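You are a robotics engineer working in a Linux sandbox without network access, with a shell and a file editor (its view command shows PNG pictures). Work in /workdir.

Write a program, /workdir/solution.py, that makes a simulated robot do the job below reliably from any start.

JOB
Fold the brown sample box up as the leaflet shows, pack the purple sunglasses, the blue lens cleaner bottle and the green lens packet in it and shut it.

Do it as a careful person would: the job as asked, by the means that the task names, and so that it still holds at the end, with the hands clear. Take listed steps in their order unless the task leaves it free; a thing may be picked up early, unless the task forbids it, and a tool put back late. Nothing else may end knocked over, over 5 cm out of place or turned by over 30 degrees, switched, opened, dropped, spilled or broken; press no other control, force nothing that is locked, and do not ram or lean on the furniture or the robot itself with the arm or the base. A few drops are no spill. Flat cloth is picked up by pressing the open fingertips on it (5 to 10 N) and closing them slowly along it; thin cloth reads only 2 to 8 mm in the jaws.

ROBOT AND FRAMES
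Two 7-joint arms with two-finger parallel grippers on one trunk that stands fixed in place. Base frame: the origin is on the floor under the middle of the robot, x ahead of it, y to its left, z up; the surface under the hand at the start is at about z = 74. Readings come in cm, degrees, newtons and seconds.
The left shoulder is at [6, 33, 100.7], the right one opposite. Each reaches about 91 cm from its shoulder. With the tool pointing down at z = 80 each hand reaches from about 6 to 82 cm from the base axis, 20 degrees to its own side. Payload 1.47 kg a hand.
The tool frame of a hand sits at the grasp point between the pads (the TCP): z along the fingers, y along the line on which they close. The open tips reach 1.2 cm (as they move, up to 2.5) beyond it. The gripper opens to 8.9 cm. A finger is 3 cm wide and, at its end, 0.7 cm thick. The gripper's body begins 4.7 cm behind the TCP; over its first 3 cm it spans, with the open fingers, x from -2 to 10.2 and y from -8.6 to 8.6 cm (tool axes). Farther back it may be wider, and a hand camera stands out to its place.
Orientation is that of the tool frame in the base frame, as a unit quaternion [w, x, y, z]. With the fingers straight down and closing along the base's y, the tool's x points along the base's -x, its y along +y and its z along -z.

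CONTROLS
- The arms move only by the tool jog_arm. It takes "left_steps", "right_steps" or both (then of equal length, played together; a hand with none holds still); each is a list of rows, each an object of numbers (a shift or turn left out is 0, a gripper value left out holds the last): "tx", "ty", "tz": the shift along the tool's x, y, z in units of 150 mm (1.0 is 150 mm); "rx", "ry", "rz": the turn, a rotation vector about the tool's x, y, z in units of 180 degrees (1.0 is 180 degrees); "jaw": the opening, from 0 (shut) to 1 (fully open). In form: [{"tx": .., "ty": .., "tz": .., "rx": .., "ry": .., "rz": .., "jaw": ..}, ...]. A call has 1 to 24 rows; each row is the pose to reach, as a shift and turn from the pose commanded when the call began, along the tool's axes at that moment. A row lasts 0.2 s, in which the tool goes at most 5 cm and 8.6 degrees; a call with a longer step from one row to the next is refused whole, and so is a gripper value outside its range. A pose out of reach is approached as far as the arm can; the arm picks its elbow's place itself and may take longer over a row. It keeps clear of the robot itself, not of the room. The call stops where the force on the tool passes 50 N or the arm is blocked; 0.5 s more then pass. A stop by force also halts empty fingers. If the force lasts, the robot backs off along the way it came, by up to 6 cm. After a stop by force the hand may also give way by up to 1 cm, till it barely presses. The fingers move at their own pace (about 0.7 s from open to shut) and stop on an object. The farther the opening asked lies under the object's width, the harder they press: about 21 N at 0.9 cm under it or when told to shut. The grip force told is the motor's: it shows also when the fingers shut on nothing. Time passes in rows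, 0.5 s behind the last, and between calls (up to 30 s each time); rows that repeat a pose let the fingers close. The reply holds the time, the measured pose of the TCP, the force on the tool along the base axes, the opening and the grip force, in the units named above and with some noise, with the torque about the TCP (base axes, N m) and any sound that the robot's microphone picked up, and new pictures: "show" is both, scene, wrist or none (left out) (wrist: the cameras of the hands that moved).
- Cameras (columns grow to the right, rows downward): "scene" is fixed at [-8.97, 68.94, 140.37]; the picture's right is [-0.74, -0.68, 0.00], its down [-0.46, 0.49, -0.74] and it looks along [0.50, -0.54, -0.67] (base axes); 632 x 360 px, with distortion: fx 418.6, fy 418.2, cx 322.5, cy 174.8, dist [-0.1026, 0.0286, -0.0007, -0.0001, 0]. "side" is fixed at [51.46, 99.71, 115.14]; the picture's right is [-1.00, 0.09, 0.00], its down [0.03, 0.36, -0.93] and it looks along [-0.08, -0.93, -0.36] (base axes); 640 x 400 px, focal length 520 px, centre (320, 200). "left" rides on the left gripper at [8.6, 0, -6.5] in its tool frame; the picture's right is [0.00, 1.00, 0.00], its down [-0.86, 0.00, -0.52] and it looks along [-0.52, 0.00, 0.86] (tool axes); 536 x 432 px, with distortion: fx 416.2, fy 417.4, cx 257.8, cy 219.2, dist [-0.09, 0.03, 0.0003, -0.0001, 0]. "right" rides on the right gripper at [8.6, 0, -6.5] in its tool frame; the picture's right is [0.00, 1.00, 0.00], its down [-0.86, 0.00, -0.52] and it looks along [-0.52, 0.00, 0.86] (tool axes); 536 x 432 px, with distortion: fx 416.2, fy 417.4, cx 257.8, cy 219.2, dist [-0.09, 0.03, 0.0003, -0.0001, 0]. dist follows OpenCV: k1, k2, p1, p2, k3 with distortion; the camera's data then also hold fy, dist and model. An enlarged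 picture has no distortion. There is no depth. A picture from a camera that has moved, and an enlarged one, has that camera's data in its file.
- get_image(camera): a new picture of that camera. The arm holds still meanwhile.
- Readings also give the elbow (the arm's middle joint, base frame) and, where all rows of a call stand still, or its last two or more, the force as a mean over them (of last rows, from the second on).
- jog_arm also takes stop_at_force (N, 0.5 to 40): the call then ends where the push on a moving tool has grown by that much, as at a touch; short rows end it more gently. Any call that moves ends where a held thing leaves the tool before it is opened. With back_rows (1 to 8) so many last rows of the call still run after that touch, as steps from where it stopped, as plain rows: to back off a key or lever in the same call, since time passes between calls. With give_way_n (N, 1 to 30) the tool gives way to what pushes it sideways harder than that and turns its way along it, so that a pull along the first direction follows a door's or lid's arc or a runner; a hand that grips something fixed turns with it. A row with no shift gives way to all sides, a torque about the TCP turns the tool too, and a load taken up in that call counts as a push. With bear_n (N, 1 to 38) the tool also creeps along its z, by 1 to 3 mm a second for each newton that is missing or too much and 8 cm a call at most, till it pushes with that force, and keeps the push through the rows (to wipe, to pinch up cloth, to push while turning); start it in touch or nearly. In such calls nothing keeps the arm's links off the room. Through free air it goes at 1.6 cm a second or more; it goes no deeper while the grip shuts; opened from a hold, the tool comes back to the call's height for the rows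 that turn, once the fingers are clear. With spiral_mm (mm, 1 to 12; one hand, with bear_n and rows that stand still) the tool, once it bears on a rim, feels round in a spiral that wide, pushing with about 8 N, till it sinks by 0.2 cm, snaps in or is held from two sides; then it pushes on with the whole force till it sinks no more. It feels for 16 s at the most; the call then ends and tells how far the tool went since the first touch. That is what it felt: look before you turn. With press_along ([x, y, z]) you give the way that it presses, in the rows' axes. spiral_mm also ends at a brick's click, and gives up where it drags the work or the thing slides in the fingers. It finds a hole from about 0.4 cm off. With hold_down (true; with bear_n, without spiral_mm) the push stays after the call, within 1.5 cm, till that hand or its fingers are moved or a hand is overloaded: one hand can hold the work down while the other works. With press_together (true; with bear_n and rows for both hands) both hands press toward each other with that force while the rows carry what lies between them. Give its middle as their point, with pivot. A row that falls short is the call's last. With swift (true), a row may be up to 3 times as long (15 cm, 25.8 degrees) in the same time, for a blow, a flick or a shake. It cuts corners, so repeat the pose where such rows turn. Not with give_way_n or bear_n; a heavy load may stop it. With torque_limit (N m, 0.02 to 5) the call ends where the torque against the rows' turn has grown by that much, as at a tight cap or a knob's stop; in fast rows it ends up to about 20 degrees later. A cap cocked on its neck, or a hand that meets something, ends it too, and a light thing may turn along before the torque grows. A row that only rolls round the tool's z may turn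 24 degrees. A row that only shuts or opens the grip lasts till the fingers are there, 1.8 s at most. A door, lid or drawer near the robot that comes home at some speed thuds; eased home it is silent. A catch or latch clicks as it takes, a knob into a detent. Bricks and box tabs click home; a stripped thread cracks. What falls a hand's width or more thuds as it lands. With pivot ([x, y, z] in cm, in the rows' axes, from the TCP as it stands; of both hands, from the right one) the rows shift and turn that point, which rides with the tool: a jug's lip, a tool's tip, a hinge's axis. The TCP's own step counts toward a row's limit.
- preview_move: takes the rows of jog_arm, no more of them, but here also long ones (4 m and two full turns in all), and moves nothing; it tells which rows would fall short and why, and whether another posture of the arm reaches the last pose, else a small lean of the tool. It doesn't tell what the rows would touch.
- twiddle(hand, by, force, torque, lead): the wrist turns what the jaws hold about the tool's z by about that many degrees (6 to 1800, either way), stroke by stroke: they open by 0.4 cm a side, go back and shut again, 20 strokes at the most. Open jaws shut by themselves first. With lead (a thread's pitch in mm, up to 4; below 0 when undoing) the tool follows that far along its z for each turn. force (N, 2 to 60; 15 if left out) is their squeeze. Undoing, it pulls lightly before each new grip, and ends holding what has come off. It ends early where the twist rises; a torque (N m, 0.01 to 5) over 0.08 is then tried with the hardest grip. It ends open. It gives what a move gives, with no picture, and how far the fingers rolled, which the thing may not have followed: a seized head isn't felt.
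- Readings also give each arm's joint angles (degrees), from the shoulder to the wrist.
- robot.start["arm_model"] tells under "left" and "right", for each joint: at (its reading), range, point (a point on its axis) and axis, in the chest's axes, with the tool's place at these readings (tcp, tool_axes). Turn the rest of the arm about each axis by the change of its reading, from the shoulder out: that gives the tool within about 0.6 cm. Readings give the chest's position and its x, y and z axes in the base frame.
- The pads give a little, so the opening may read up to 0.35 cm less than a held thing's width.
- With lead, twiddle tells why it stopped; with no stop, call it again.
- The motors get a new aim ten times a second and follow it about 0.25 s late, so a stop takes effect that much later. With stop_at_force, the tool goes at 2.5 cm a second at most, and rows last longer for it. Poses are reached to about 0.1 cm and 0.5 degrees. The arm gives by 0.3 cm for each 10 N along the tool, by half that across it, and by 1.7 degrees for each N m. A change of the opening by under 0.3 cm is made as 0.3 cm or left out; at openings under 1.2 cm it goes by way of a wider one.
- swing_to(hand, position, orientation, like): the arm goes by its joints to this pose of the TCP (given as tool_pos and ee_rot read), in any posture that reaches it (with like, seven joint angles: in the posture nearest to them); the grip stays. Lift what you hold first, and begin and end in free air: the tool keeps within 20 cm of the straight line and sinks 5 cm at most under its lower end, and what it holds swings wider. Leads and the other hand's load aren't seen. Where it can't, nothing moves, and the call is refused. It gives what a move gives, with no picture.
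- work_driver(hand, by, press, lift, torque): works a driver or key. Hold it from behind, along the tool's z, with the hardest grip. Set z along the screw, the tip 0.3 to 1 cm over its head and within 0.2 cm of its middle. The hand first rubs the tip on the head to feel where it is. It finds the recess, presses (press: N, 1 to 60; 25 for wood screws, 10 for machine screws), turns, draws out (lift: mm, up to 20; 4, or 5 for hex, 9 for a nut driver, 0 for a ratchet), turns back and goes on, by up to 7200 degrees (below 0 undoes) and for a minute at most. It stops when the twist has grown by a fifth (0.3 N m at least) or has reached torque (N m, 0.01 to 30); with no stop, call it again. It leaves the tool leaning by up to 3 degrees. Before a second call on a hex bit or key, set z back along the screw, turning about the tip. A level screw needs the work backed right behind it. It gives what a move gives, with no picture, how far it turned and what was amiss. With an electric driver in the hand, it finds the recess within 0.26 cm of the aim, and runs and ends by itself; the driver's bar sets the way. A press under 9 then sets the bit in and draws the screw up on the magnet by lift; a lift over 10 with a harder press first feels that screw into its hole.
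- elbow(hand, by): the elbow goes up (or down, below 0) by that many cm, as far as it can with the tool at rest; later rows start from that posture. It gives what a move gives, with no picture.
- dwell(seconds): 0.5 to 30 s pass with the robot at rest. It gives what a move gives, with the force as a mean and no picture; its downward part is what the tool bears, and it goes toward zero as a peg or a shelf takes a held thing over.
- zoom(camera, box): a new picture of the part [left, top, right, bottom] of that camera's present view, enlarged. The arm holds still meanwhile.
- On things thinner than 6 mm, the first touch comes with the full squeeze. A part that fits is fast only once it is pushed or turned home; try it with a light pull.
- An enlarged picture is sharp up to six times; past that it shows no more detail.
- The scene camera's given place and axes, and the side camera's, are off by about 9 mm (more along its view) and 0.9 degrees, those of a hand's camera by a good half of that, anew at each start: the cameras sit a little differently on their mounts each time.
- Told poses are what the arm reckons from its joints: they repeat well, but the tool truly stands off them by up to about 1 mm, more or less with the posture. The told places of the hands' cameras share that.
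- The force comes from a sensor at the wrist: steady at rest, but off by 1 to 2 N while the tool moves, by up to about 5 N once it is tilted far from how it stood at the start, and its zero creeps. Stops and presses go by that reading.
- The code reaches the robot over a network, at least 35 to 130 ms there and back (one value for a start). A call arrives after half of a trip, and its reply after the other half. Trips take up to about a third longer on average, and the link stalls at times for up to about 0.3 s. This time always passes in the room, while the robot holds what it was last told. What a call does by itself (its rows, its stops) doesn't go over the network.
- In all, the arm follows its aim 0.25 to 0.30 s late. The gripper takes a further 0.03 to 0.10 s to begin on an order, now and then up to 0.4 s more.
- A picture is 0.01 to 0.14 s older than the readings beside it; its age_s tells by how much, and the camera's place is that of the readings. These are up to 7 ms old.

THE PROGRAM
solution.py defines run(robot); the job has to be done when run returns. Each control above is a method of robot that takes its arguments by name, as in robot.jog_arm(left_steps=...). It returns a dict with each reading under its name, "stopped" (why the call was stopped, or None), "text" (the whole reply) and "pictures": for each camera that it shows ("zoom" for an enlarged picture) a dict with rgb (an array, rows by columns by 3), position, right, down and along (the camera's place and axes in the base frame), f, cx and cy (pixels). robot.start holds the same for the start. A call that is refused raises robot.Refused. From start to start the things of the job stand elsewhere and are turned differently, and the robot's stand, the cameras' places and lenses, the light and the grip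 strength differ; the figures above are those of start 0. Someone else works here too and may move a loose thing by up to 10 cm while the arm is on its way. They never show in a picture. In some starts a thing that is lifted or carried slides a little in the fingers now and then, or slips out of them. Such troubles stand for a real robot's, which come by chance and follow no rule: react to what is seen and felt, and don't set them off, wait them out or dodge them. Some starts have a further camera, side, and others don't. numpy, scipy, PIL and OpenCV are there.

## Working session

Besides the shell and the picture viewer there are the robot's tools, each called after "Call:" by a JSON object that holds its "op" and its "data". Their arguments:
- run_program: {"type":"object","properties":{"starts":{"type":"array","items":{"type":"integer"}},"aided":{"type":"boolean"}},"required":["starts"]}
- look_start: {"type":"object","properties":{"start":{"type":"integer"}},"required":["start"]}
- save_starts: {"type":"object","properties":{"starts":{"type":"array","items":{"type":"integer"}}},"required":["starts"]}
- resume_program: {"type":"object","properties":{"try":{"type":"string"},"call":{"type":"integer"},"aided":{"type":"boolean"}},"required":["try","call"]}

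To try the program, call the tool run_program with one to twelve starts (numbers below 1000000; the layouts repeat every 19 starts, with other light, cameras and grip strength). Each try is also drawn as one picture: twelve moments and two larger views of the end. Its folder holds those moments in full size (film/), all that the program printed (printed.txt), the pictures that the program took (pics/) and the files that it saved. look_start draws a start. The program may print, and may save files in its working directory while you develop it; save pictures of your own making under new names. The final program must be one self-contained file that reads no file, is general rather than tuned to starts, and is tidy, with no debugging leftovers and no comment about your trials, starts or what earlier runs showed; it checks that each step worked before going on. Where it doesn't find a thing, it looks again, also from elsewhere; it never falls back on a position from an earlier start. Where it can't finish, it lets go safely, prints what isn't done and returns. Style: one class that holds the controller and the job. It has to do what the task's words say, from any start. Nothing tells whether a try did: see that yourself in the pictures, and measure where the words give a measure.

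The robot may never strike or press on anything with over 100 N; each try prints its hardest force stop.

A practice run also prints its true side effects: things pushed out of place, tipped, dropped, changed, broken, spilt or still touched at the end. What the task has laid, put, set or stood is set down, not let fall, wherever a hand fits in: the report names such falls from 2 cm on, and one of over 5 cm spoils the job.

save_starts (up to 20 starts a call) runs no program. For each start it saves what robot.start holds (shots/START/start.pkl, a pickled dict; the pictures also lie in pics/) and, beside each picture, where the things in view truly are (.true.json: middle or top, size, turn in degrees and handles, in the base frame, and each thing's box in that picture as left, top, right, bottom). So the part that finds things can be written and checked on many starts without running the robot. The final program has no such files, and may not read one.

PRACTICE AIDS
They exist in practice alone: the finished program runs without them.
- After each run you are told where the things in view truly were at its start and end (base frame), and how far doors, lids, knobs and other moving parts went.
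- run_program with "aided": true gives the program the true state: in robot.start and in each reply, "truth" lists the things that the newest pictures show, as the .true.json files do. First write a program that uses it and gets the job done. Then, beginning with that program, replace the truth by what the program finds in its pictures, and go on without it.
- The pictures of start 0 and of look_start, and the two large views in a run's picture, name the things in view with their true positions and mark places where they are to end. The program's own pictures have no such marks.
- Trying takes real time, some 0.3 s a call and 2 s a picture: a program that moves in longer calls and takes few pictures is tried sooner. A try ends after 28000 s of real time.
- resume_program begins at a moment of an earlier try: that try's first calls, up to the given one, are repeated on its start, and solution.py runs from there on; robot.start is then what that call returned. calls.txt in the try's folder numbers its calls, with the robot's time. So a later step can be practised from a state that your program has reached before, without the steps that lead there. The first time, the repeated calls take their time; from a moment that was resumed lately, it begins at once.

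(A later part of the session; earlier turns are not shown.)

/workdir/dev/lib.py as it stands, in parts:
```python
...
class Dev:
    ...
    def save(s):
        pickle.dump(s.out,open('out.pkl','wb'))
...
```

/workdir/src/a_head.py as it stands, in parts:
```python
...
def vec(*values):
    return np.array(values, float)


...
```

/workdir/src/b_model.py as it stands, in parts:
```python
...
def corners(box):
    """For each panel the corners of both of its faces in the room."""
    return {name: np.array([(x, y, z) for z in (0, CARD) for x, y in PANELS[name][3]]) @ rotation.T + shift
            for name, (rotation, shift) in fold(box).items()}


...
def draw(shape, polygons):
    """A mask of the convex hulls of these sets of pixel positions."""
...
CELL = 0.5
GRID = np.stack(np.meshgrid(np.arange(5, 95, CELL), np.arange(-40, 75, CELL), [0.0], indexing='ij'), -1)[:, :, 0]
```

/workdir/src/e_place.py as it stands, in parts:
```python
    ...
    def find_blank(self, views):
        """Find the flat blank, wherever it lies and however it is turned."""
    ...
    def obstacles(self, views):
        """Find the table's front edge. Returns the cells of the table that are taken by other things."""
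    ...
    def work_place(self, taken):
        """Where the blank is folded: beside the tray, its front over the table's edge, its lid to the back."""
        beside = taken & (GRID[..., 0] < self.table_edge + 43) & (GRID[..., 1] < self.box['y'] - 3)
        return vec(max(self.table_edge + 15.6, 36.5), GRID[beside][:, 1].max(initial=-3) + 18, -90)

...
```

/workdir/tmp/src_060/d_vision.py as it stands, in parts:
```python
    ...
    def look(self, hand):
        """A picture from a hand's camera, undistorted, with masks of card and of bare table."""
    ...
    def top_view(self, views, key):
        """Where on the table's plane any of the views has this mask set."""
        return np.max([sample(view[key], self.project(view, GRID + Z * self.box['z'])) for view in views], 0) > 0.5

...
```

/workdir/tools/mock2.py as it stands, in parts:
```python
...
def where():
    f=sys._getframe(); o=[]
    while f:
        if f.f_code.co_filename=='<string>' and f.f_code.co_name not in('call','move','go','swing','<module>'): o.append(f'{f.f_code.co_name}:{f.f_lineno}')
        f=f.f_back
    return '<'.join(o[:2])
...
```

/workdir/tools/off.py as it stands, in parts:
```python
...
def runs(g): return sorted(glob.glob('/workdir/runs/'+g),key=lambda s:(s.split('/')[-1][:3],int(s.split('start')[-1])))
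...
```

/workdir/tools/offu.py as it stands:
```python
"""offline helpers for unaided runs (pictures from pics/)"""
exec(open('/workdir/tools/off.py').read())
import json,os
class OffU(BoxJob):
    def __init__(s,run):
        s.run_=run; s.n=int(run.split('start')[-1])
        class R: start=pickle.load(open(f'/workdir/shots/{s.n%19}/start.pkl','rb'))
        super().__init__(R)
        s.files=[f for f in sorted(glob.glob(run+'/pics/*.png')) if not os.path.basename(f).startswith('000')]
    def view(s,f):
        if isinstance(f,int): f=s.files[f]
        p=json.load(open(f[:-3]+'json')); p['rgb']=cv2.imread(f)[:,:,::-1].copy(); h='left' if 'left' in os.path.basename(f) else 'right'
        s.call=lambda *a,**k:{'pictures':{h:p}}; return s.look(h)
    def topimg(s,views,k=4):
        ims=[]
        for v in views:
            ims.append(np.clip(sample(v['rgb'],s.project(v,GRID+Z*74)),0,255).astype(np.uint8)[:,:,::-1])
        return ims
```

View /workdir/tmp/v.png

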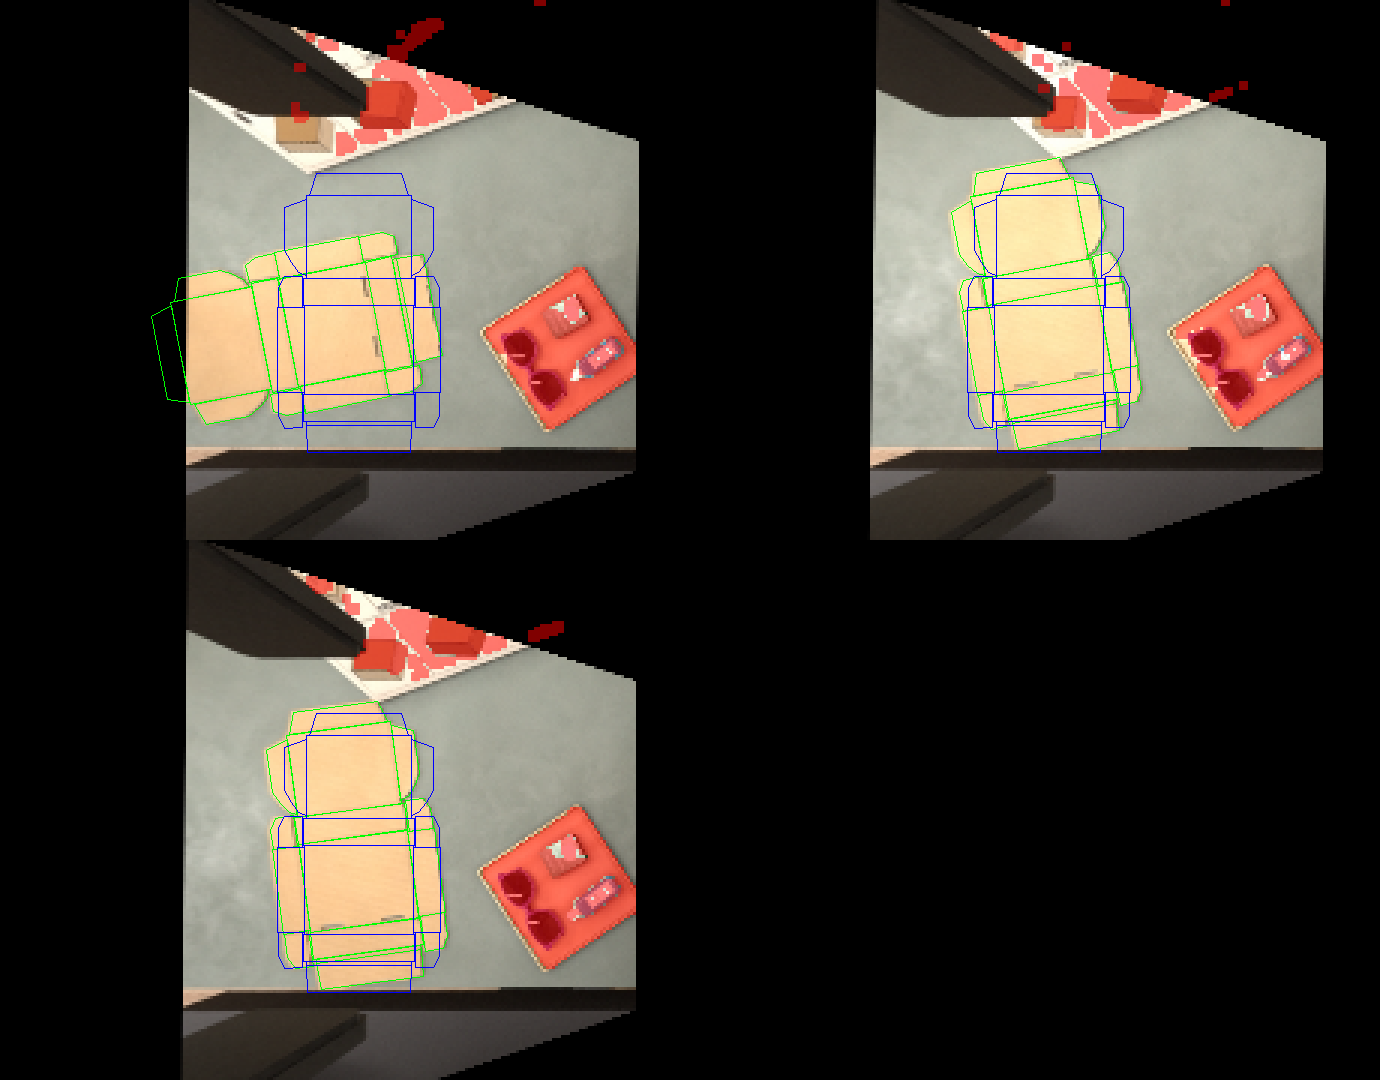

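```bash
cd /workdir && python3 - <<'EOF'
import json,glob
for s in range(19):
    L=None;B=None;T=None
    for f in glob.glob(f'/workdir/shots/{s}/pics/*.true.json'):
        t=json.load(open(f)); t=t if isinstance(t,list) else t.get('things',t)
        for x in t:
            if 'leaflet' in x['name']: L=(x.get('centre'),x.get('size'),x.get('yaw'))
            if x['name']=='brown sample box': B=(x.get('centre'),x.get('yaw'))
            if 'tray' in x['name']: T=(x.get('centre'),x.get('yaw'))
    print(s,L,B,T)
EOF
cat src/f_tray.py
```

```text
0 None ([40.6, 20.2, 74.1], 11.0) ([36.7, -18.7, 74.5], 34.0)
1 None ([52.1, 23.2, 74.1], -51.0) ([51.9, -12.1, 74.5], -166.0)
2 None ([40.7, 22.7, 74.1], -87.0) ([42.9, -7.9, 74.5], 29.0)
3 None ([49.2, 25.2, 74.1], -111.0) ([50.4, -7.5, 74.5], -58.0)
4 None ([37.3, 5.5, 74.1], -91.0) ([48.8, -23.6, 74.5], 114.0)
5 None ([46.0, 26.7, 74.1], -4.0) None
6 None ([39.5, 20.3, 74.1], -36.0) ([51.9, -15.8, 74.5], 156.0)
7 None ([41.4, 15.5, 74.1], -92.0) ([38.4, -14.4, 74.5], 104.0)
8 None ([45.9, 25.2, 74.1], -138.0) ([45.2, -12.2, 74.5], 79.0)
9 None ([47.9, 21.2, 74.1], 1.0) ([57.9, -19.7, 74.5], 54.0)
10 None ([48.6, 23.7, 74.1], -117.0) ([52.6, -8.5, 74.5], 42.0)
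11 None ([41.4, 30.5, 74.1], -15.0) ([51.9, -13.7, 74.5], -17.0)
12 ([85.2, 19.2, 87.3], [42.0, 19.3, 26.5], -89.0) ([41.1, 20.2, 74.1], -124.0) None
13 None ([46.8, 18.3, 74.1], -91.0) ([51.3, -10.8, 74.5], 138.0)
14 None ([48.5, 22.2, 74.1], -30.0) None
15 None ([51.9, 15.2, 74.1], -76.0) ([54.8, -15.4, 74.5], -118.0)
16 None ([38.4, 17.4, 74.1], -69.0) ([35.8, -12.9, 74.5], -66.0)
17 None ([39.2, 11.7, 74.1], -99.0) ([50.4, -18.4, 74.5], -145.0)
18 None ([51.7, 7.3, 74.1], -17.0) ([46.9, -25.1, 74.5], -54.0)
    # ---------------------------------------------------------------- folding the tray of the box

    def pin(self, hand, point, toward, lean):
        """Press the floor down at a point, with no push to the side."""
        rotation = down(toward, toward, lean)
        above, near, close, on = (self.pose(point + Z * (CARD + height), rotation, tip(rotation, -Z))
                                  for height in (12, 5.5, 1, 0))
        self.travel(hand, above)
        self.go(hand, near)
        self.ease(hand, close)
        self.settle(hand)
        zero = self.force(hand)
        inward = unit((self.arms[hand]['point'][0] - on[0]) * (1, 1, 0))
        self.go(hand, on, (on[0] - 0.8 * Z + 0.3 * inward, None, None), step=0.4)
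        self.bear(hand, 28, (self.force(hand) - zero) * (1, 1, 0) / 20)

    def hold_floor(self, hand, point, toward=None, lean=22):
        """Pin the floor down with one hand while the other, from above, checks that the box has stayed."""
        self.pin(hand, point, SIDE_OF[hand] * X if toward is None else toward, lean)
        self.confirm(OTHER[hand])

    def fold_side(self, hand):
        """Raise a side wall by its edge and bend it well past upright, so that it stays standing."""
        outward, name = SIDE_OF[hand] * X, f'{hand} side'

        def nose(distance, height, lean=0):
            rotation = down(Y, outward, lean)
            return self.pose(distance * outward + height * Z, rotation, tip(rotation, -outward))

        self.hold_floor(OTHER[hand], -3.9 * outward, lean=15)
        self.go(hand, nose(14.6, 12), nose(14.6, 1))
        zero = self.force(hand)
        level = self.touch(hand, nose(14.6, -1), 2) - 1
        self.go(hand, nose(14.6, level + 0.4))
        self.settle(hand)
        if self.box[name] < 6:
            self.go(hand, nose(14.2, level - 0.1), nose(13.0, level - 0.1), step=0.4)
            radius = 3.88 - np.clip((12.5 - self.felt(hand, zero) @ (outward - 0.5 * Z)) / 14, -0.1, 0.5)
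            self.note('push', level, radius, self.felt(hand, zero))
            self.go(hand, *[nose(9.12 + radius * cos(angle), level + 4.2 * sin(angle))
                            for angle in (0, 2, 5, 10, 15, 22, 30, 35)])
            caught = self.felt(hand, zero) @ outward > 4
            self.note('prised', name, self.felt(hand, zero))
            self.go(hand, nose(12.8, level + 1), nose(15, level + 1), nose(14.3, level + 0.1))
            if not caught:
                raise RuntimeError(f'the finger slid over the edge of the {name}')

        def rising(angle):
            distance = 9.12 + 4.53 * cos(angle) + 0.15 * sin(angle) - np.interp(angle, [10, 45, 90], [0.45, 0.3, 0.1])
            return nose(distance, level + max(0.1, 4.53 * sin(angle) - 0.15 * cos(angle) - 0.5), angle / 9)

        def bending(angle):
            return nose(9.12 + 3.7 * cos(angle) + 0.15 * sin(angle), 0.15 + 3.7 * sin(angle) - 0.15 * cos(angle), 15)

        self.go(hand, *map(rising, (8, 14, 22, 30, 40, 50, 60, 70, 80, 90)), *map(bending, np.linspace(95, 162, 9)))
        self.note('bent', name, f'{hand} front ear', f'{hand} back ear', self.felt(hand, zero))
        self.wait(6)
        self.go(hand, *map(bending, np.linspace(162, 60, 8)), nose(12.5, 3.5, 15), nose(12.5, 14, 15))
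        self.lift(OTHER[hand], by=14)
        self.box.update({name: 88.0, f'{hand} front ear': -18.0, f'{hand} back ear': -18.0})

    def fold_ear(self, hand, end):
        """Sweep an ear round its upright crease and squeeze it toward its side wall, which the other finger backs."""
        sx, sy, name = SIDE_OF[hand], 1 if end == 'back' else -1, f'{hand} {end} ear'
        clearance = 0.8 + 4.6 * max(cos(self.box[f'{hand} side']), 0)

        def behind(angle, gap=0, rise=0):
            rotation = turn(-X, 11 * (sy < 0)) @ down(Y, sx * X, np.interp(angle, [45, 85], [9, 0]))
            radius, height = np.interp(angle, [40, 130], [4.3, 3.2]), np.interp(angle, [70, 120], [1.1, 2])
            along, across = vec(sin(angle), cos(angle)), vec(-cos(angle), sin(angle))
            thickness = (np.array([(0, -1.5), (0.6, -1.5), (1.28, -0.75), (1.28, 0.75)]) @ -across).max()
            inward, onward = radius * along + (CARD / 2 + thickness + gap) * across
            onward += 0.7 * (sy < 0) * np.interp(angle, [40, 80, 95, 130], [0, 1, 1, 0.3])
            opening = max(inward + 0.25 + np.interp(angle, [100, 125], [clearance, 0]), 1.4)
            return self.pose(vec(sx * (9.12 - inward), sy * (7.1 + onward), height + rise), rotation,
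                             vec(0, -sx * opening / 2, reach(opening)), opening)

        first, last = min(self.box[name], 65) - 5, 158 if end == 'back' else 142
        self.go(hand, behind(first, 1.5, 7), behind(first, 1.5), *map(behind, np.linspace(first, 85, 9)), behind(85))
        self.note('ear85', name, f'{hand} side')
        self.go(hand, *map(behind, np.linspace(95, last, 7)))
        self.note('ear', name, f'{hand} side')
        self.wait(6)
        self.go(hand, *map(behind, np.linspace(last, 70, 8)), behind(70, 0.5), behind(70, 0.5, 7))
        self.box[name] = 0.6 * last

    def fold_ears(self, hand, goals):
        self.hold_floor(OTHER[hand], -3 * SIDE_OF[hand] * X)
        for name, angle in goals.items():
            if self.box[name] < angle:
                self.fold_ear(hand, name.split()[1])
        self.lift(*HANDS, by=10)

    def fold_sides(self):
        for hand in HANDS:
            self.achieve({f'{hand} side': 65}, self.fold_side, hand)
        for hand in HANDS:
            goals = {f'{hand} front ear': 76, f'{hand} back ear': 85}
            self.achieve(goals, self.fold_ears, hand, goals)

    def pinch(self, hand, point, rotation, opening=4.5):
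        """Take hold of a standing wall from above while the other hand checks that the box has stayed."""
        self.travel(hand, self.pose(point + 10 * Z, rotation, opening=opening))
        self.go(hand, self.pose(vec(*point[:2], 5.7), rotation, opening=opening))
        self.ease(hand, self.pose(point, rotation, opening=opening))
        self.confirm(OTHER[hand])
        self.go(hand, self.pose(point, rotation))

    def slide(self, hand, point, rotation, place):
        """Slide the box by its pinched wall to a place (x, y, yaw)."""
        poses = []
        for between in np.linspace([self.box[key] for key in ('x', 'y', 'yaw')], place, 5)[1:].tolist():
            self.box.update(zip(('x', 'y', 'yaw'), between))
            poses.append(self.pose(point + 0.1 * Z, rotation))
        self.go(hand, *poses, step=1.5)

    def let_go(self, hand, opening=4.5):
        self.go(hand, (None, None, opening))
        self.lift(hand, by=10)

    def lift_front(self):
        """Raise the front panels by their edge, which lies just beyond the table's, with one finger's pad."""
        def pad(angle, gap=0, rise=0):
            rotation = down(-X, -Y, 8 if gap else np.interp(angle, [0, 20], [8, 16]))
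            press = np.interp(angle, [0, 10, 30, 60], [0.65, 0.8, 0.6, 0.3]) - gap
            depth = np.interp(angle, [15, 45], [0.75, 1.5])
            edge = vec(0.8, press - 7.4 - 9.7 * cos(angle) - 0.15 * sin(angle), 0.15 + 9.7 * sin(angle) + rise)
            return self.pose(edge, rotation, vec(0, -FULL_OPEN / 2, reach(FULL_OPEN) - depth), FULL_OPEN)

        place, wall = vec(self.table_edge + 15.6, np.clip(18, self.work[1] - 3, self.work[1]), -90), vec(9.12, 0, 2)
        if abs(self.box['x'] - place[0]) > 0.4 or abs(self.box['y'] - place[1]) > 2 or abs(self.box['yaw'] + 90) > 2.5:
            self.stand_off('left', max(place[1] - self.box['y'], 0))
            self.pinch('right', wall, down(Y))
            self.slide('right', wall, down(Y), place)
            self.let_go('right')
            self.inspect()
        self.hold_floor('left', *FRONT_HOLD)
        first = self.box['front']
        self.swing('right', pad(first, 1.2, 12))
        self.go('right', pad(first, 1.2, 1.5))
        rise = self.touch('right', pad(first, 1.2), 2)
        self.go('right', pad(first, 1.2, rise), pad(first, 0, rise), step=0.3)
        self.note('set', rise, 'front', 'rim', 'inner')
        self.go('right', *[pad(first + angle, 0, rise) for angle in (0.5, 1, 1.8, 2.8, 4, 6, 9, 13, 18)])
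        self.note('rising', 'front', 'rim', 'inner')
        self.go('right', *map(pad, np.linspace(first + 22, first + 36, 4)))
        self.note('rising', 'front', 'rim', 'inner')
        self.go('right', *map(pad, np.linspace(first + 43, 80, 6)))
        self.note('risen', 'front', 'rim', 'inner')
        self.wait(3)
        self.go('right', *map(pad, (70, 60, 50)), pad(42, 2), pad(42, 2, 8))
        self.lift('left', by=14)
        self.box['front'] = 40.0

    def astride(self, y, z, opening=0):
        """The right hand over the front wall, with the pad that is nearer to the lid at this place."""
        return self.pose(vec(5, y - opening / 2, z), down(-X), opening=opening)

    def lowering(self, angle):
        """The right hand astride the front wall, with the inner wall pushed down to this angle."""
        radius = np.interp(angle, [0, 55], [2.7, 3.9])
        y = radius * cos(angle) + 0.15 * sin(angle) - 6.75
        z = 4.65 - radius * sin(angle) + 0.15 * cos(angle)
        return self.astride(y, z, min(7.55 + y + max(0.6 - angle / 100, 0), 4.2))

    def tip_front(self):
        """Stand the front wall up and tip its inner half over the ears."""
        def rising(angle, gap=0, rise=0):
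            press = np.interp(angle, [10, 45, 75, 90], [0.4, 0.3, 0.17, 0.15]) - gap
            height = 9.7 * sin(angle) - 0.15 * cos(angle) - np.interp(angle, [60, 90], [2.2, 1.7]) + rise
            return self.astride(press - 8.68 - 9.7 * cos(angle) - 0.15 * sin(angle), height)

        def tipping(angle):
            radius, thickness = 3.3 + angle / 120, 0.15 + max(0.68 * cos(angle) - 0.9 * sin(angle), 0)
            return self.astride(radius * sin(angle) - thickness * cos(angle) - 8,
                                radius * cos(angle) + thickness * sin(angle) + 4.68)

        names = ('front', 'rim', 'inner', 'right side', 'left front ear', 'right front ear')
        first = self.box['front'] - 4
        self.swing('right', rising(first, 2, 10))
        self.go('right', rising(first, 2), *map(rising, np.linspace(first, 75, 6)), *map(rising, (80, 85, 90)))
        self.note('risen', *names)
        self.go('right', *map(tipping, (8, 15, 22, 30, 40, 50, 60, 70, 80)))
        self.note('tipped', *names)
        self.go('right', *[self.astride(-4.1 - opening / 15, 5.45, opening)
                           for opening in (0, 0.7, 1.4, 2.1, 2.8, 3.5, 4.2, 4.2)])
        self.note('opened', *names)
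        self.go('right', *map(self.lowering, (0, 10)))

    def regain_front(self):
        """Stand up a front wall that has sprung back half rolled, with one finger behind it and the other over it."""
        def behind(angle, opening=8.4, gap=0.15, rise=0):
            point = vec(5, -7.4 - 4 * cos(angle) - gap * sin(angle), 0.15 + 4 * sin(angle) - gap * cos(angle) + rise)
            return self.pose(point, down(-X, -Y, 28), vec(0, -opening / 2, reach(opening)), opening)

        first = self.box['front'] - 4
        self.swing('right', behind(first, gap=1.2, rise=10))
        self.go('right', behind(first, gap=1.2), *map(behind, np.linspace(first, 90, 7)),
                *[behind(90, opening) for opening in (7, 5.6, 4.2, 4.2)])
        self.note('regained', 'front', 'rim', 'inner')

    def close_front(self):
        """Roll the inner wall down and pinch the two walls together while rising, which eases the tabs over the floor."""
        self.go('right', *map(self.lowering, (20, 30, 40, 50, 58, 64, 64)))
        self.note('low', 'front', 'rim', 'inner')
        for _ in range(5):
            self.go('right', *[self.astride(gap - 7.7, z, gap)[:2] + (gap - 0.5,)
                               for gap, z in ((2.5, 1.2), (2.3, 1.35), (2.0, 1.5), (1.7, 1.65))], step=0.15)
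            self.go('right', *[self.astride(-6.6, z, 1.1)[:2] + (0,) for z in (1.8, 2.3, 2.3, 1.9)], step=0.15)
            self.note('shut', 'front', 'rim', 'inner', self.opening('right'))
            if self.opening('right') < 1.07:
                break
            self.go('right', *[self.astride(-5.1, z, 2.5) for z in (1.9, 1.9, 1.1)])
        if not 0.85 < self.opening('right') < 1.07:
            raise RuntimeError('the inner wall did not come to lie against the front wall')

    def press_rim(self):
        """Press the pinched front wall's rim and ease the pinch, so that the tabs click into their slots."""
        rotation = down(Y, -X, 50)
        above = self.pose(vec(-15, -3, 10), rotation)
        rim = [self.pose(vec(x, -6.9, z), rotation, tip(rotation, -Z))
               for x, z in ((-11, 7), (-7, 5.8), (-7, 4.7), (-7, 4.4), (-7, 4.1))]
        self.go('left', above, rim[0])
        self.ease('left', rim[1])
        self.settle('left')
        self.go('left', *rim[2:], step=0.2)
        for opening in (1.3, 1.6, 0, 1.3):
            self.go('right', *[(None, None, opening)] * 3)
            self.note('ease', self.clicks, 'front', 'rim', 'inner')
            if self.clicks >= 2:
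                break
        self.go('left', *rim[1::-1], above)

    def lock_front(self):
        self.hold_floor('left', *FRONT_HOLD)
        if self.box['rim']:
            self.regain_front()
        else:
            self.tip_front()
        self.box.update(rim=52.0, inner=42.0)
        self.close_front()
        self.lift('left')
        self.press_rim()
        self.let_go('right', 3.6)
        self.box.update(LOCKED)

    def fold_front(self):
        """Raise the front wall and lock it. It holds when the tabs have clicked and it stands by itself."""
        self.achieve({'front': 22}, self.lift_front)
        for again in range(5):
            self.attempt(self.lock_front)
            self.inspect('front')
            if self.box['rim'] and self.box['front'] > 80 and (self.clicks >= 2 or again > 1):
                self.box.update(LOCKED)
                self.locked = set(LOCKED)
                return
        raise RuntimeError('the front wall does not lock')
```

```bash
cd /workdir && cat src/g_lid.py; cat src/t3.py; cat src/k_note.py; cat tools/final.py
```

```text
    # ---------------------------------------------------------------- folding the lid

    def packing_place(self):
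        """Where both hands reach all of the lid and nothing is in its way."""
        return vec(max(min(38, self.room_ahead - 30.5), self.table_edge + 9.3), self.work[1] - 3, -90)

    def raise_back(self):
        """Tip the box by its front wall to get a finger under the lid, and sweep the back wall up with it."""
        wall, upright, level = vec(0, -7.08, 1.6), down(-X), tool(vec(sin(65), 0, -cos(65)), Z)

        def tipped(angle, rise=0.1):
            edge = vec(0, -7.55, 0)
            return self.pose(edge + turn(X, angle) @ (wall - edge) + rise * Z, turn(X, angle) @ upright)

        def under(angle):
            point, _, inner = on_lid(angle, 0, 9.3)
            return self.pose(point - inner * (CARD / 2 + girth(level, inner)) + vec(-9.5, 0, -1.3), level)

        self.stand_off('left', max(self.packing_place()[1] - self.box['y'], 0))
        self.pinch('right', wall, upright)
        self.slide('right', wall, upright, self.packing_place())
        self.swing('left', self.pose(vec(-19, 20, 9), level))
        self.go('right', *map(tipped, (2, 6, 11, 16)))
        self.note('tipped', 'back', 'lid', self.opening('right'))
        self.go('left', *[self.pose(vec(x, 20, 2.6), level) for x in (-16, -9.5)])
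        self.go('right', *map(tipped, (11, 6, 2)), tipped(0, -0.15))
        self.note('down', 'back', 'lid', 'left wing')
        self.go('left', *map(under, np.linspace(25, 93, 9)))
        self.note('swept', 'back', 'lid', 'left wing')
        self.wait(6)
        self.go('left', *map(under, np.linspace(93, 38, 6)),
                self.pose(vec(-18, 20, 9), level), self.pose(vec(-19, 12, 20), level))
        self.let_go('right')
        self.box.update(back=40.0, lid=3.0)

    def bend_wing(self, hand):
        """Stand the lid up by a wing, pinch the wing and turn it in past square."""
        outward, rest = SIDE_OF[hand] * X, min(self.box['back'], 38)

        def around(angle=0, back=88, tilt=88, depth=2.5, opening=0, behind=0):
            _, along, inner = on_lid(tilt)
            wing, face = outward * cos(angle) + inner * sin(angle), inner * cos(angle) - outward * sin(angle)
            point = on_lid(back, 0, 12)[0] + 8.7 * outward + 2.9 * wing - depth * along
            return self.pose(point + face * (max(opening - CARD, 0) / 2 - behind),
                             tool(-along * cos(20) - wing * sin(20), -wing), opening=opening)

        self.swing(hand, around(0, rest, 65, -4, 8))
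        self.go(hand, around(0, rest, 65, 3.6, 8),
                *[around(0, back, np.interp(back, [38, 80], [65, 88]), np.interp(back, [45, 88], [4.2, 2.5]), 8)
                  for back in np.linspace(rest + 8, 88, 6)],
                *[around(opening=opening) for opening in (6.5, 5, 3.5, 2, 0, 0)])
        self.note('pinched', 'back', 'lid', f'{hand} wing', self.opening(hand))
        self.go(hand, *map(around, (3, 8, 15, 30, 45, 60, 75, 90, 105, 118, 100, 80, 60)))
        self.go(hand, *[around(60, depth=depth, opening=4, behind=1.85) for depth in (2.5, 2.5, -7)])
        self.note('bent', 'back', 'lid', f'{hand} wing')
        self.box[f'{hand} wing'] = 60.0

    def crease_wing(self, hand):
        """Squeeze a bent wing flat against the lid, so that it stays turned in past square."""
        outward, rest = SIDE_OF[hand] * X, min(self.box['back'], 38) - 8

        def astride(angle=180, opening=None, back=88, away=0):
            half = (180 - angle) / 2
            _, along, inner = on_lid(np.interp(back, [rest, 80], [rest + 28, 88]))
            across, ridge = outward * sin(half) + inner * cos(half), outward * cos(half) - inner * sin(half)
            opening = 5.2 * sin(half) + CARD * cos(half) if opening is None else opening
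            point, upward, _ = on_lid(back, 0, np.interp(back, [40, 88], [9.8, 10.3]))
            point += np.interp(back, [55, 88], [7.3, 6.1]) * outward + away * (outward + upward / 3)
            point += across * opening / 2 - inner * CARD / 2
            return self.pose(point, tool(-along * cos(25) - ridge * sin(25), -ridge), vec(1.5, 0, reach(opening)), opening)

        position, rotation, opening = astride(180, 8, rest, 7)
        self.swing(hand, (position + 7 * Z, rotation, opening))
        self.go(hand, (position, rotation, opening), *[astride(180, 8, back) for back in np.linspace(rest, 88, 8)])
        self.go(hand, *[astride(*values) for values in ((130, 8), (80, 7.5), (50, 7), (42, 6), (42, 5.2))],
                *map(astride, (*range(50, 171, 10), 178, 178)))
        self.note('creased', 'back', 'lid', f'{hand} wing', self.opening(hand))
        self.wait(0.5)
        if 0.48 < self.opening(hand) < 0.85:
            self.box[f'{hand} wing'] = 95.0
            self.locked.add(f'{hand} wing')
        self.go(hand, *[astride(180, opening) for opening in (2, 3.5, 5, 6.5)],
                *[astride(180, 6.5, back) for back in (75, 60, 45, rest + 3)], astride(180, 6.5, rest + 3, 7))
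        self.lift(hand, by=8)

    def bend_flap(self):
        """Stand the lid up by its flap, pinch the flap and bend it about half way, as it is to be tucked in."""
        rest = min(self.box['back'], 38) - 8

        def around(back=88, tilt=88, depth=2.7, opening=0, behind=0):
            _, along, inner = on_lid(tilt)
            point = on_lid(back, 0, 13.77)[0] + (min(depth, 0) - 3) * X + (3.36 - depth) * along
            return self.pose(point + inner * (max(opening - CARD, 0) / 2 - behind),
                             tool(X * sin(30) - along * cos(30), -along), vec(1.5, 0, reach(opening)), opening)

        self.hold_floor('right', vec(2.5, -1, 0))
        self.swing('left', around(rest + 8, rest + 32, -4, 8))
        self.go('left', around(rest, rest + 28, -1, 8, 1.5), around(rest, rest + 28, 3.6, 8),
                *[around(back, np.interp(back, [rest, 80], [rest + 28, 88]), np.interp(back, [40, 88], [4, 2.7]), 8)
                  for back in np.linspace(rest + 8, 88, 7)],
                *[around(opening=opening) for opening in (6.5, 5, 3.5, 2, 0, 0)])
        self.note('pinched', 'back', 'lid', 'flap', self.opening('left'))
        self.go('left', *[around(88 - 53 * part, 88 + 50 * part)
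                          for part in (0.03, 0.08, 0.15, 0.3, 0.45, 0.6, 0.7, 0.8, 0.9, 1)])
        self.note('bent', 'back', 'lid', 'flap')
        self.go('left', around(40, 90))
        self.go('left', *[around(40, 90, depth, 4, 1.85) for depth in (2.7, 2.7, -7)])
        self.lift('right', by=14)
        self.box['flap'] = 50.0

    def fold_wing(self, hand):
        self.hold_floor(OTHER[hand], vec(-2.5 * SIDE_OF[hand], -1, 0), lean=28)
        if self.box[f'{hand} wing'] < 35:
            self.bend_wing(hand)
        self.crease_wing(hand)
        self.lift(OTHER[hand], by=14)

    def fold_lid(self):
        self.achieve({'back': 28}, self.raise_back)
        for hand in ('right', 'left'):
            self.achieve({f'{hand} wing': 87}, self.fold_wing, hand)
        self.achieve({'flap': 30}, self.bend_flap)

STAGES=('lay_out','fold_sides','fold_front','fold_lid','pack_goods','shut')
def main(d):
    for st in STAGES:
        d.tag=st; getattr(d,st)(); d.checkpoint(st)
    print('DONE')
    def note(self, *words):
        pass

    def seen(self, *what):
        pass

"""final.py [target]: the clean program"""
import glob,re,sys
s=''.join(open(f).read() for f in sorted(glob.glob('/workdir/src/[a-j]_*.py')))
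s=''.join(l for l in s.splitlines(True) if not re.match(r"\s*(self\.note\(|self\.seen\(|names = \(?'|self\.score = )",l))
s=s.rstrip('\n')+'\n\n\ndef run(robot):\n    BoxJob(robot).run()\n'
compile(s,'solution.py','exec'); assert 'note' not in s
open(sys.argv[1] if len(sys.argv)>1 else '/workdir/solution.py','w').write(s); print(len(s.splitlines()),'lines, longest',max(map(len,s.splitlines())))
```

```bash
cd /workdir && cat > tmp/a.py <<'EOF'
exec(open('tools/offu.py').read())
o=OffU('/workdir/runs/070_start114'); ims=[]
for i in (0,4,8):
    v=[o.view(i),o.view(i+1)]
    for w in v:
        im=np.clip(w['rgb'],0,255).astype(np.uint8)[:,:,::-1].copy(); 
        m=w['table']>0; im[m]=(im[m]*0.6+vec(0,100,0)).astype(np.uint8)
        ims.append(im)
save([ims[i] for i in (0,2,4,1,3,5)],3,0.8)
EOF
python3 tmp/a.py
```

```text
(no output)
```

View /workdir/tmp/v.png

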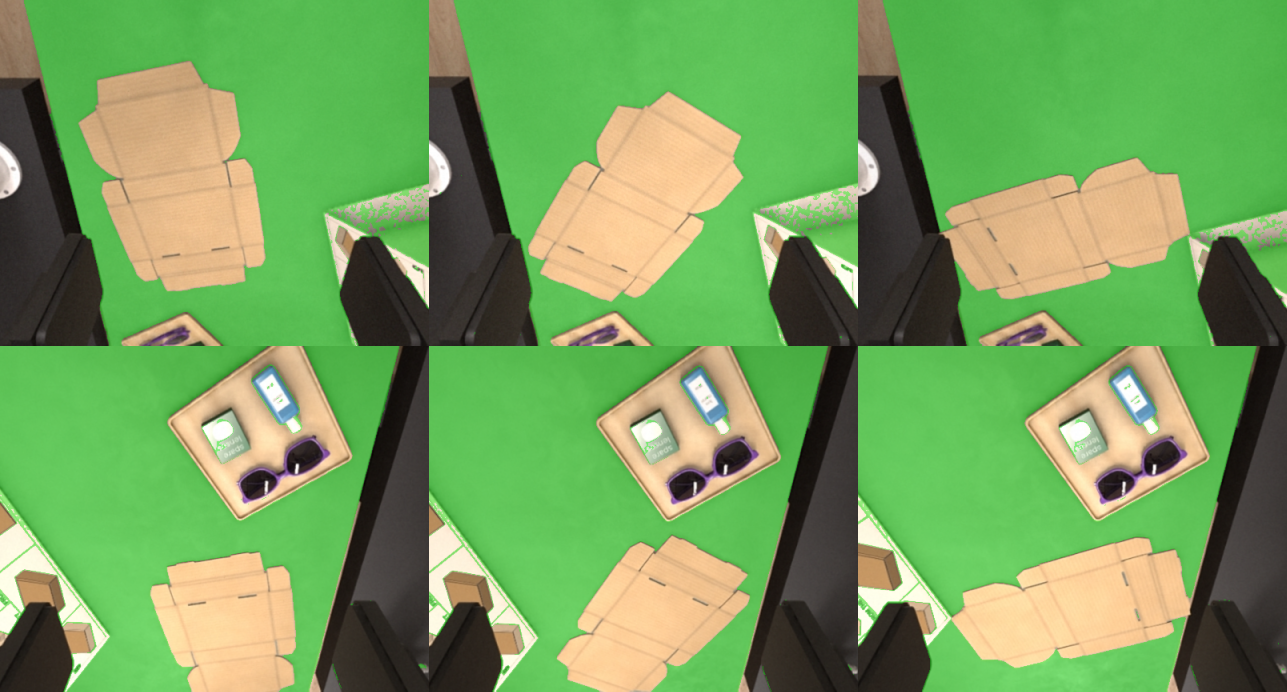

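```bash
cd /workdir && cat > tmp/mk.py <<'EOF'
exec(open('tools/offu.py').read())
out=[]
for r in runs('0[4-7]*'):
    n=int(r.split('start')[-1])
    fs=[f for f in sorted(glob.glob(r+'/pics/*.png')) if not os.path.basename(f).startswith('000')]
    if len(fs)<2: continue
    ps=[]
    for f in fs[:2]:
        p=json.load(open(f[:-3]+'json')); p['rgb']=cv2.imread(f)[:,:,::-1].copy(); p['hand']='left' if 'left' in os.path.basename(f) else 'right'; ps.append(p)
    if ps[0]['hand']=='left' and abs(ps[0]['position'][1]-60.7)<1 and abs(ps[1]['position'][1]+33.6)<1: out.append((r.split('/')[-1],n,ps))
seen={}
for o in out: seen[o[1]]=o
out=sorted(seen.values(),key=lambda o:(o[1]%19,o[1]))
pickle.dump(out,open('tmp/surveys.pkl','wb')); print(len(out),[o[1] for o in out])
EOF
python3 tmp/mk.py
```

```text
50 [0, 19, 38, 114, 1, 115, 2, 21, 40, 116, 3, 22, 117, 23, 42, 118, 24, 100, 119, 25, 44, 101, 120, 26, 102, 121, 8, 103, 28, 47, 104, 10, 48, 105, 30, 106, 31, 107, 32, 108, 33, 109, 34, 110, 35, 111, 36, 112, 37, 113]
```

```bash
cd /workdir && cat > tmp/a.py <<'EOF'
exec(open('tools/offu.py').read())
S=pickle.load(open('tmp/surveys.pkl','rb'))
def mk(name,n,ps):
    o=OffU('/workdir/runs/'+name); vs=[]
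    for p in ps:
        o.call=lambda *a,**k:{'pictures':{p['hand']:p}}; vs.append(o.look(p['hand']))
    assert o.find_blank(vs)
    return o,vs
from multiprocessing import Pool
def f(a):
    o,vs=mk(*a); o.call=None; o.robot=None
    return a[1],o.box,o.mount,o.table_tint,vs
if __name__=='__main__':
    with Pool(4) as P: R=P.map(f,S)
    pickle.dump(R,open('tmp/surveys2.pkl','wb'))
EOF
time python3 tmp/a.py; nproc
cat > tmp/b.py <<'EOF'
exec(open('tools/offu.py').read())
R=pickle.load(open('tmp/surveys2.pkl','rb')); ims=[];labs=[]
for n,box,mount,tt,vs in R:
    o=OffU(f'/workdir/runs/x_start{n}'); o.box,o.mount=box,mount
    t=o.obstacles(vs)
    own = draw(t.shape, [(panel[:, 1::-1] - GRID[0, 0, 1::-1]) / CELL for panel in corners(o.box).values()])
    own = cv2.dilate(own, np.ones((5, 5), np.uint8)) > 0
    for v in vs:
        g=v['rgb'][...,1]; med=np.median(g[v['table']>0]); v['white']=(g>min(245,1.4*med)).astype(np.float32)*(1-v['card'])
    w=o.top_view(vs,'white')&~own&(GRID[...,0]>o.table_edge+1.5)
    w=cv2.morphologyEx(w.astype(np.uint8),cv2.MORPH_OPEN,np.ones((3,3),np.uint8))>0
    a,b=o.topimg(vs); im=np.where(b.max(2,keepdims=True)>62,b,a)//2+20
    im[w]=(0,255,255); im[t]=(0,0,255)
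    gl=o.work_place(t)
    for bx,c in ((o.box,(0,255,0)),({**o.box,'x':gl[0],'y':gl[1],'yaw':gl[2]},(255,0,0))):
        for pan in corners(bx).values():
            q=((pan[:len(pan)//2,1::-1]-GRID[0,0,1::-1])/CELL).astype(np.int32); cv2.polylines(im,[q],True,c,1)
    ims.append(im[::-1,::-1].copy()); labs.append(f'{n} L{n%19}')
save(ims,8,0.95,labs)
EOF
python3 tmp/b.py
```

```text
2
real	0m37.065s
user	1m2.581s
sys	0m3.462s
```

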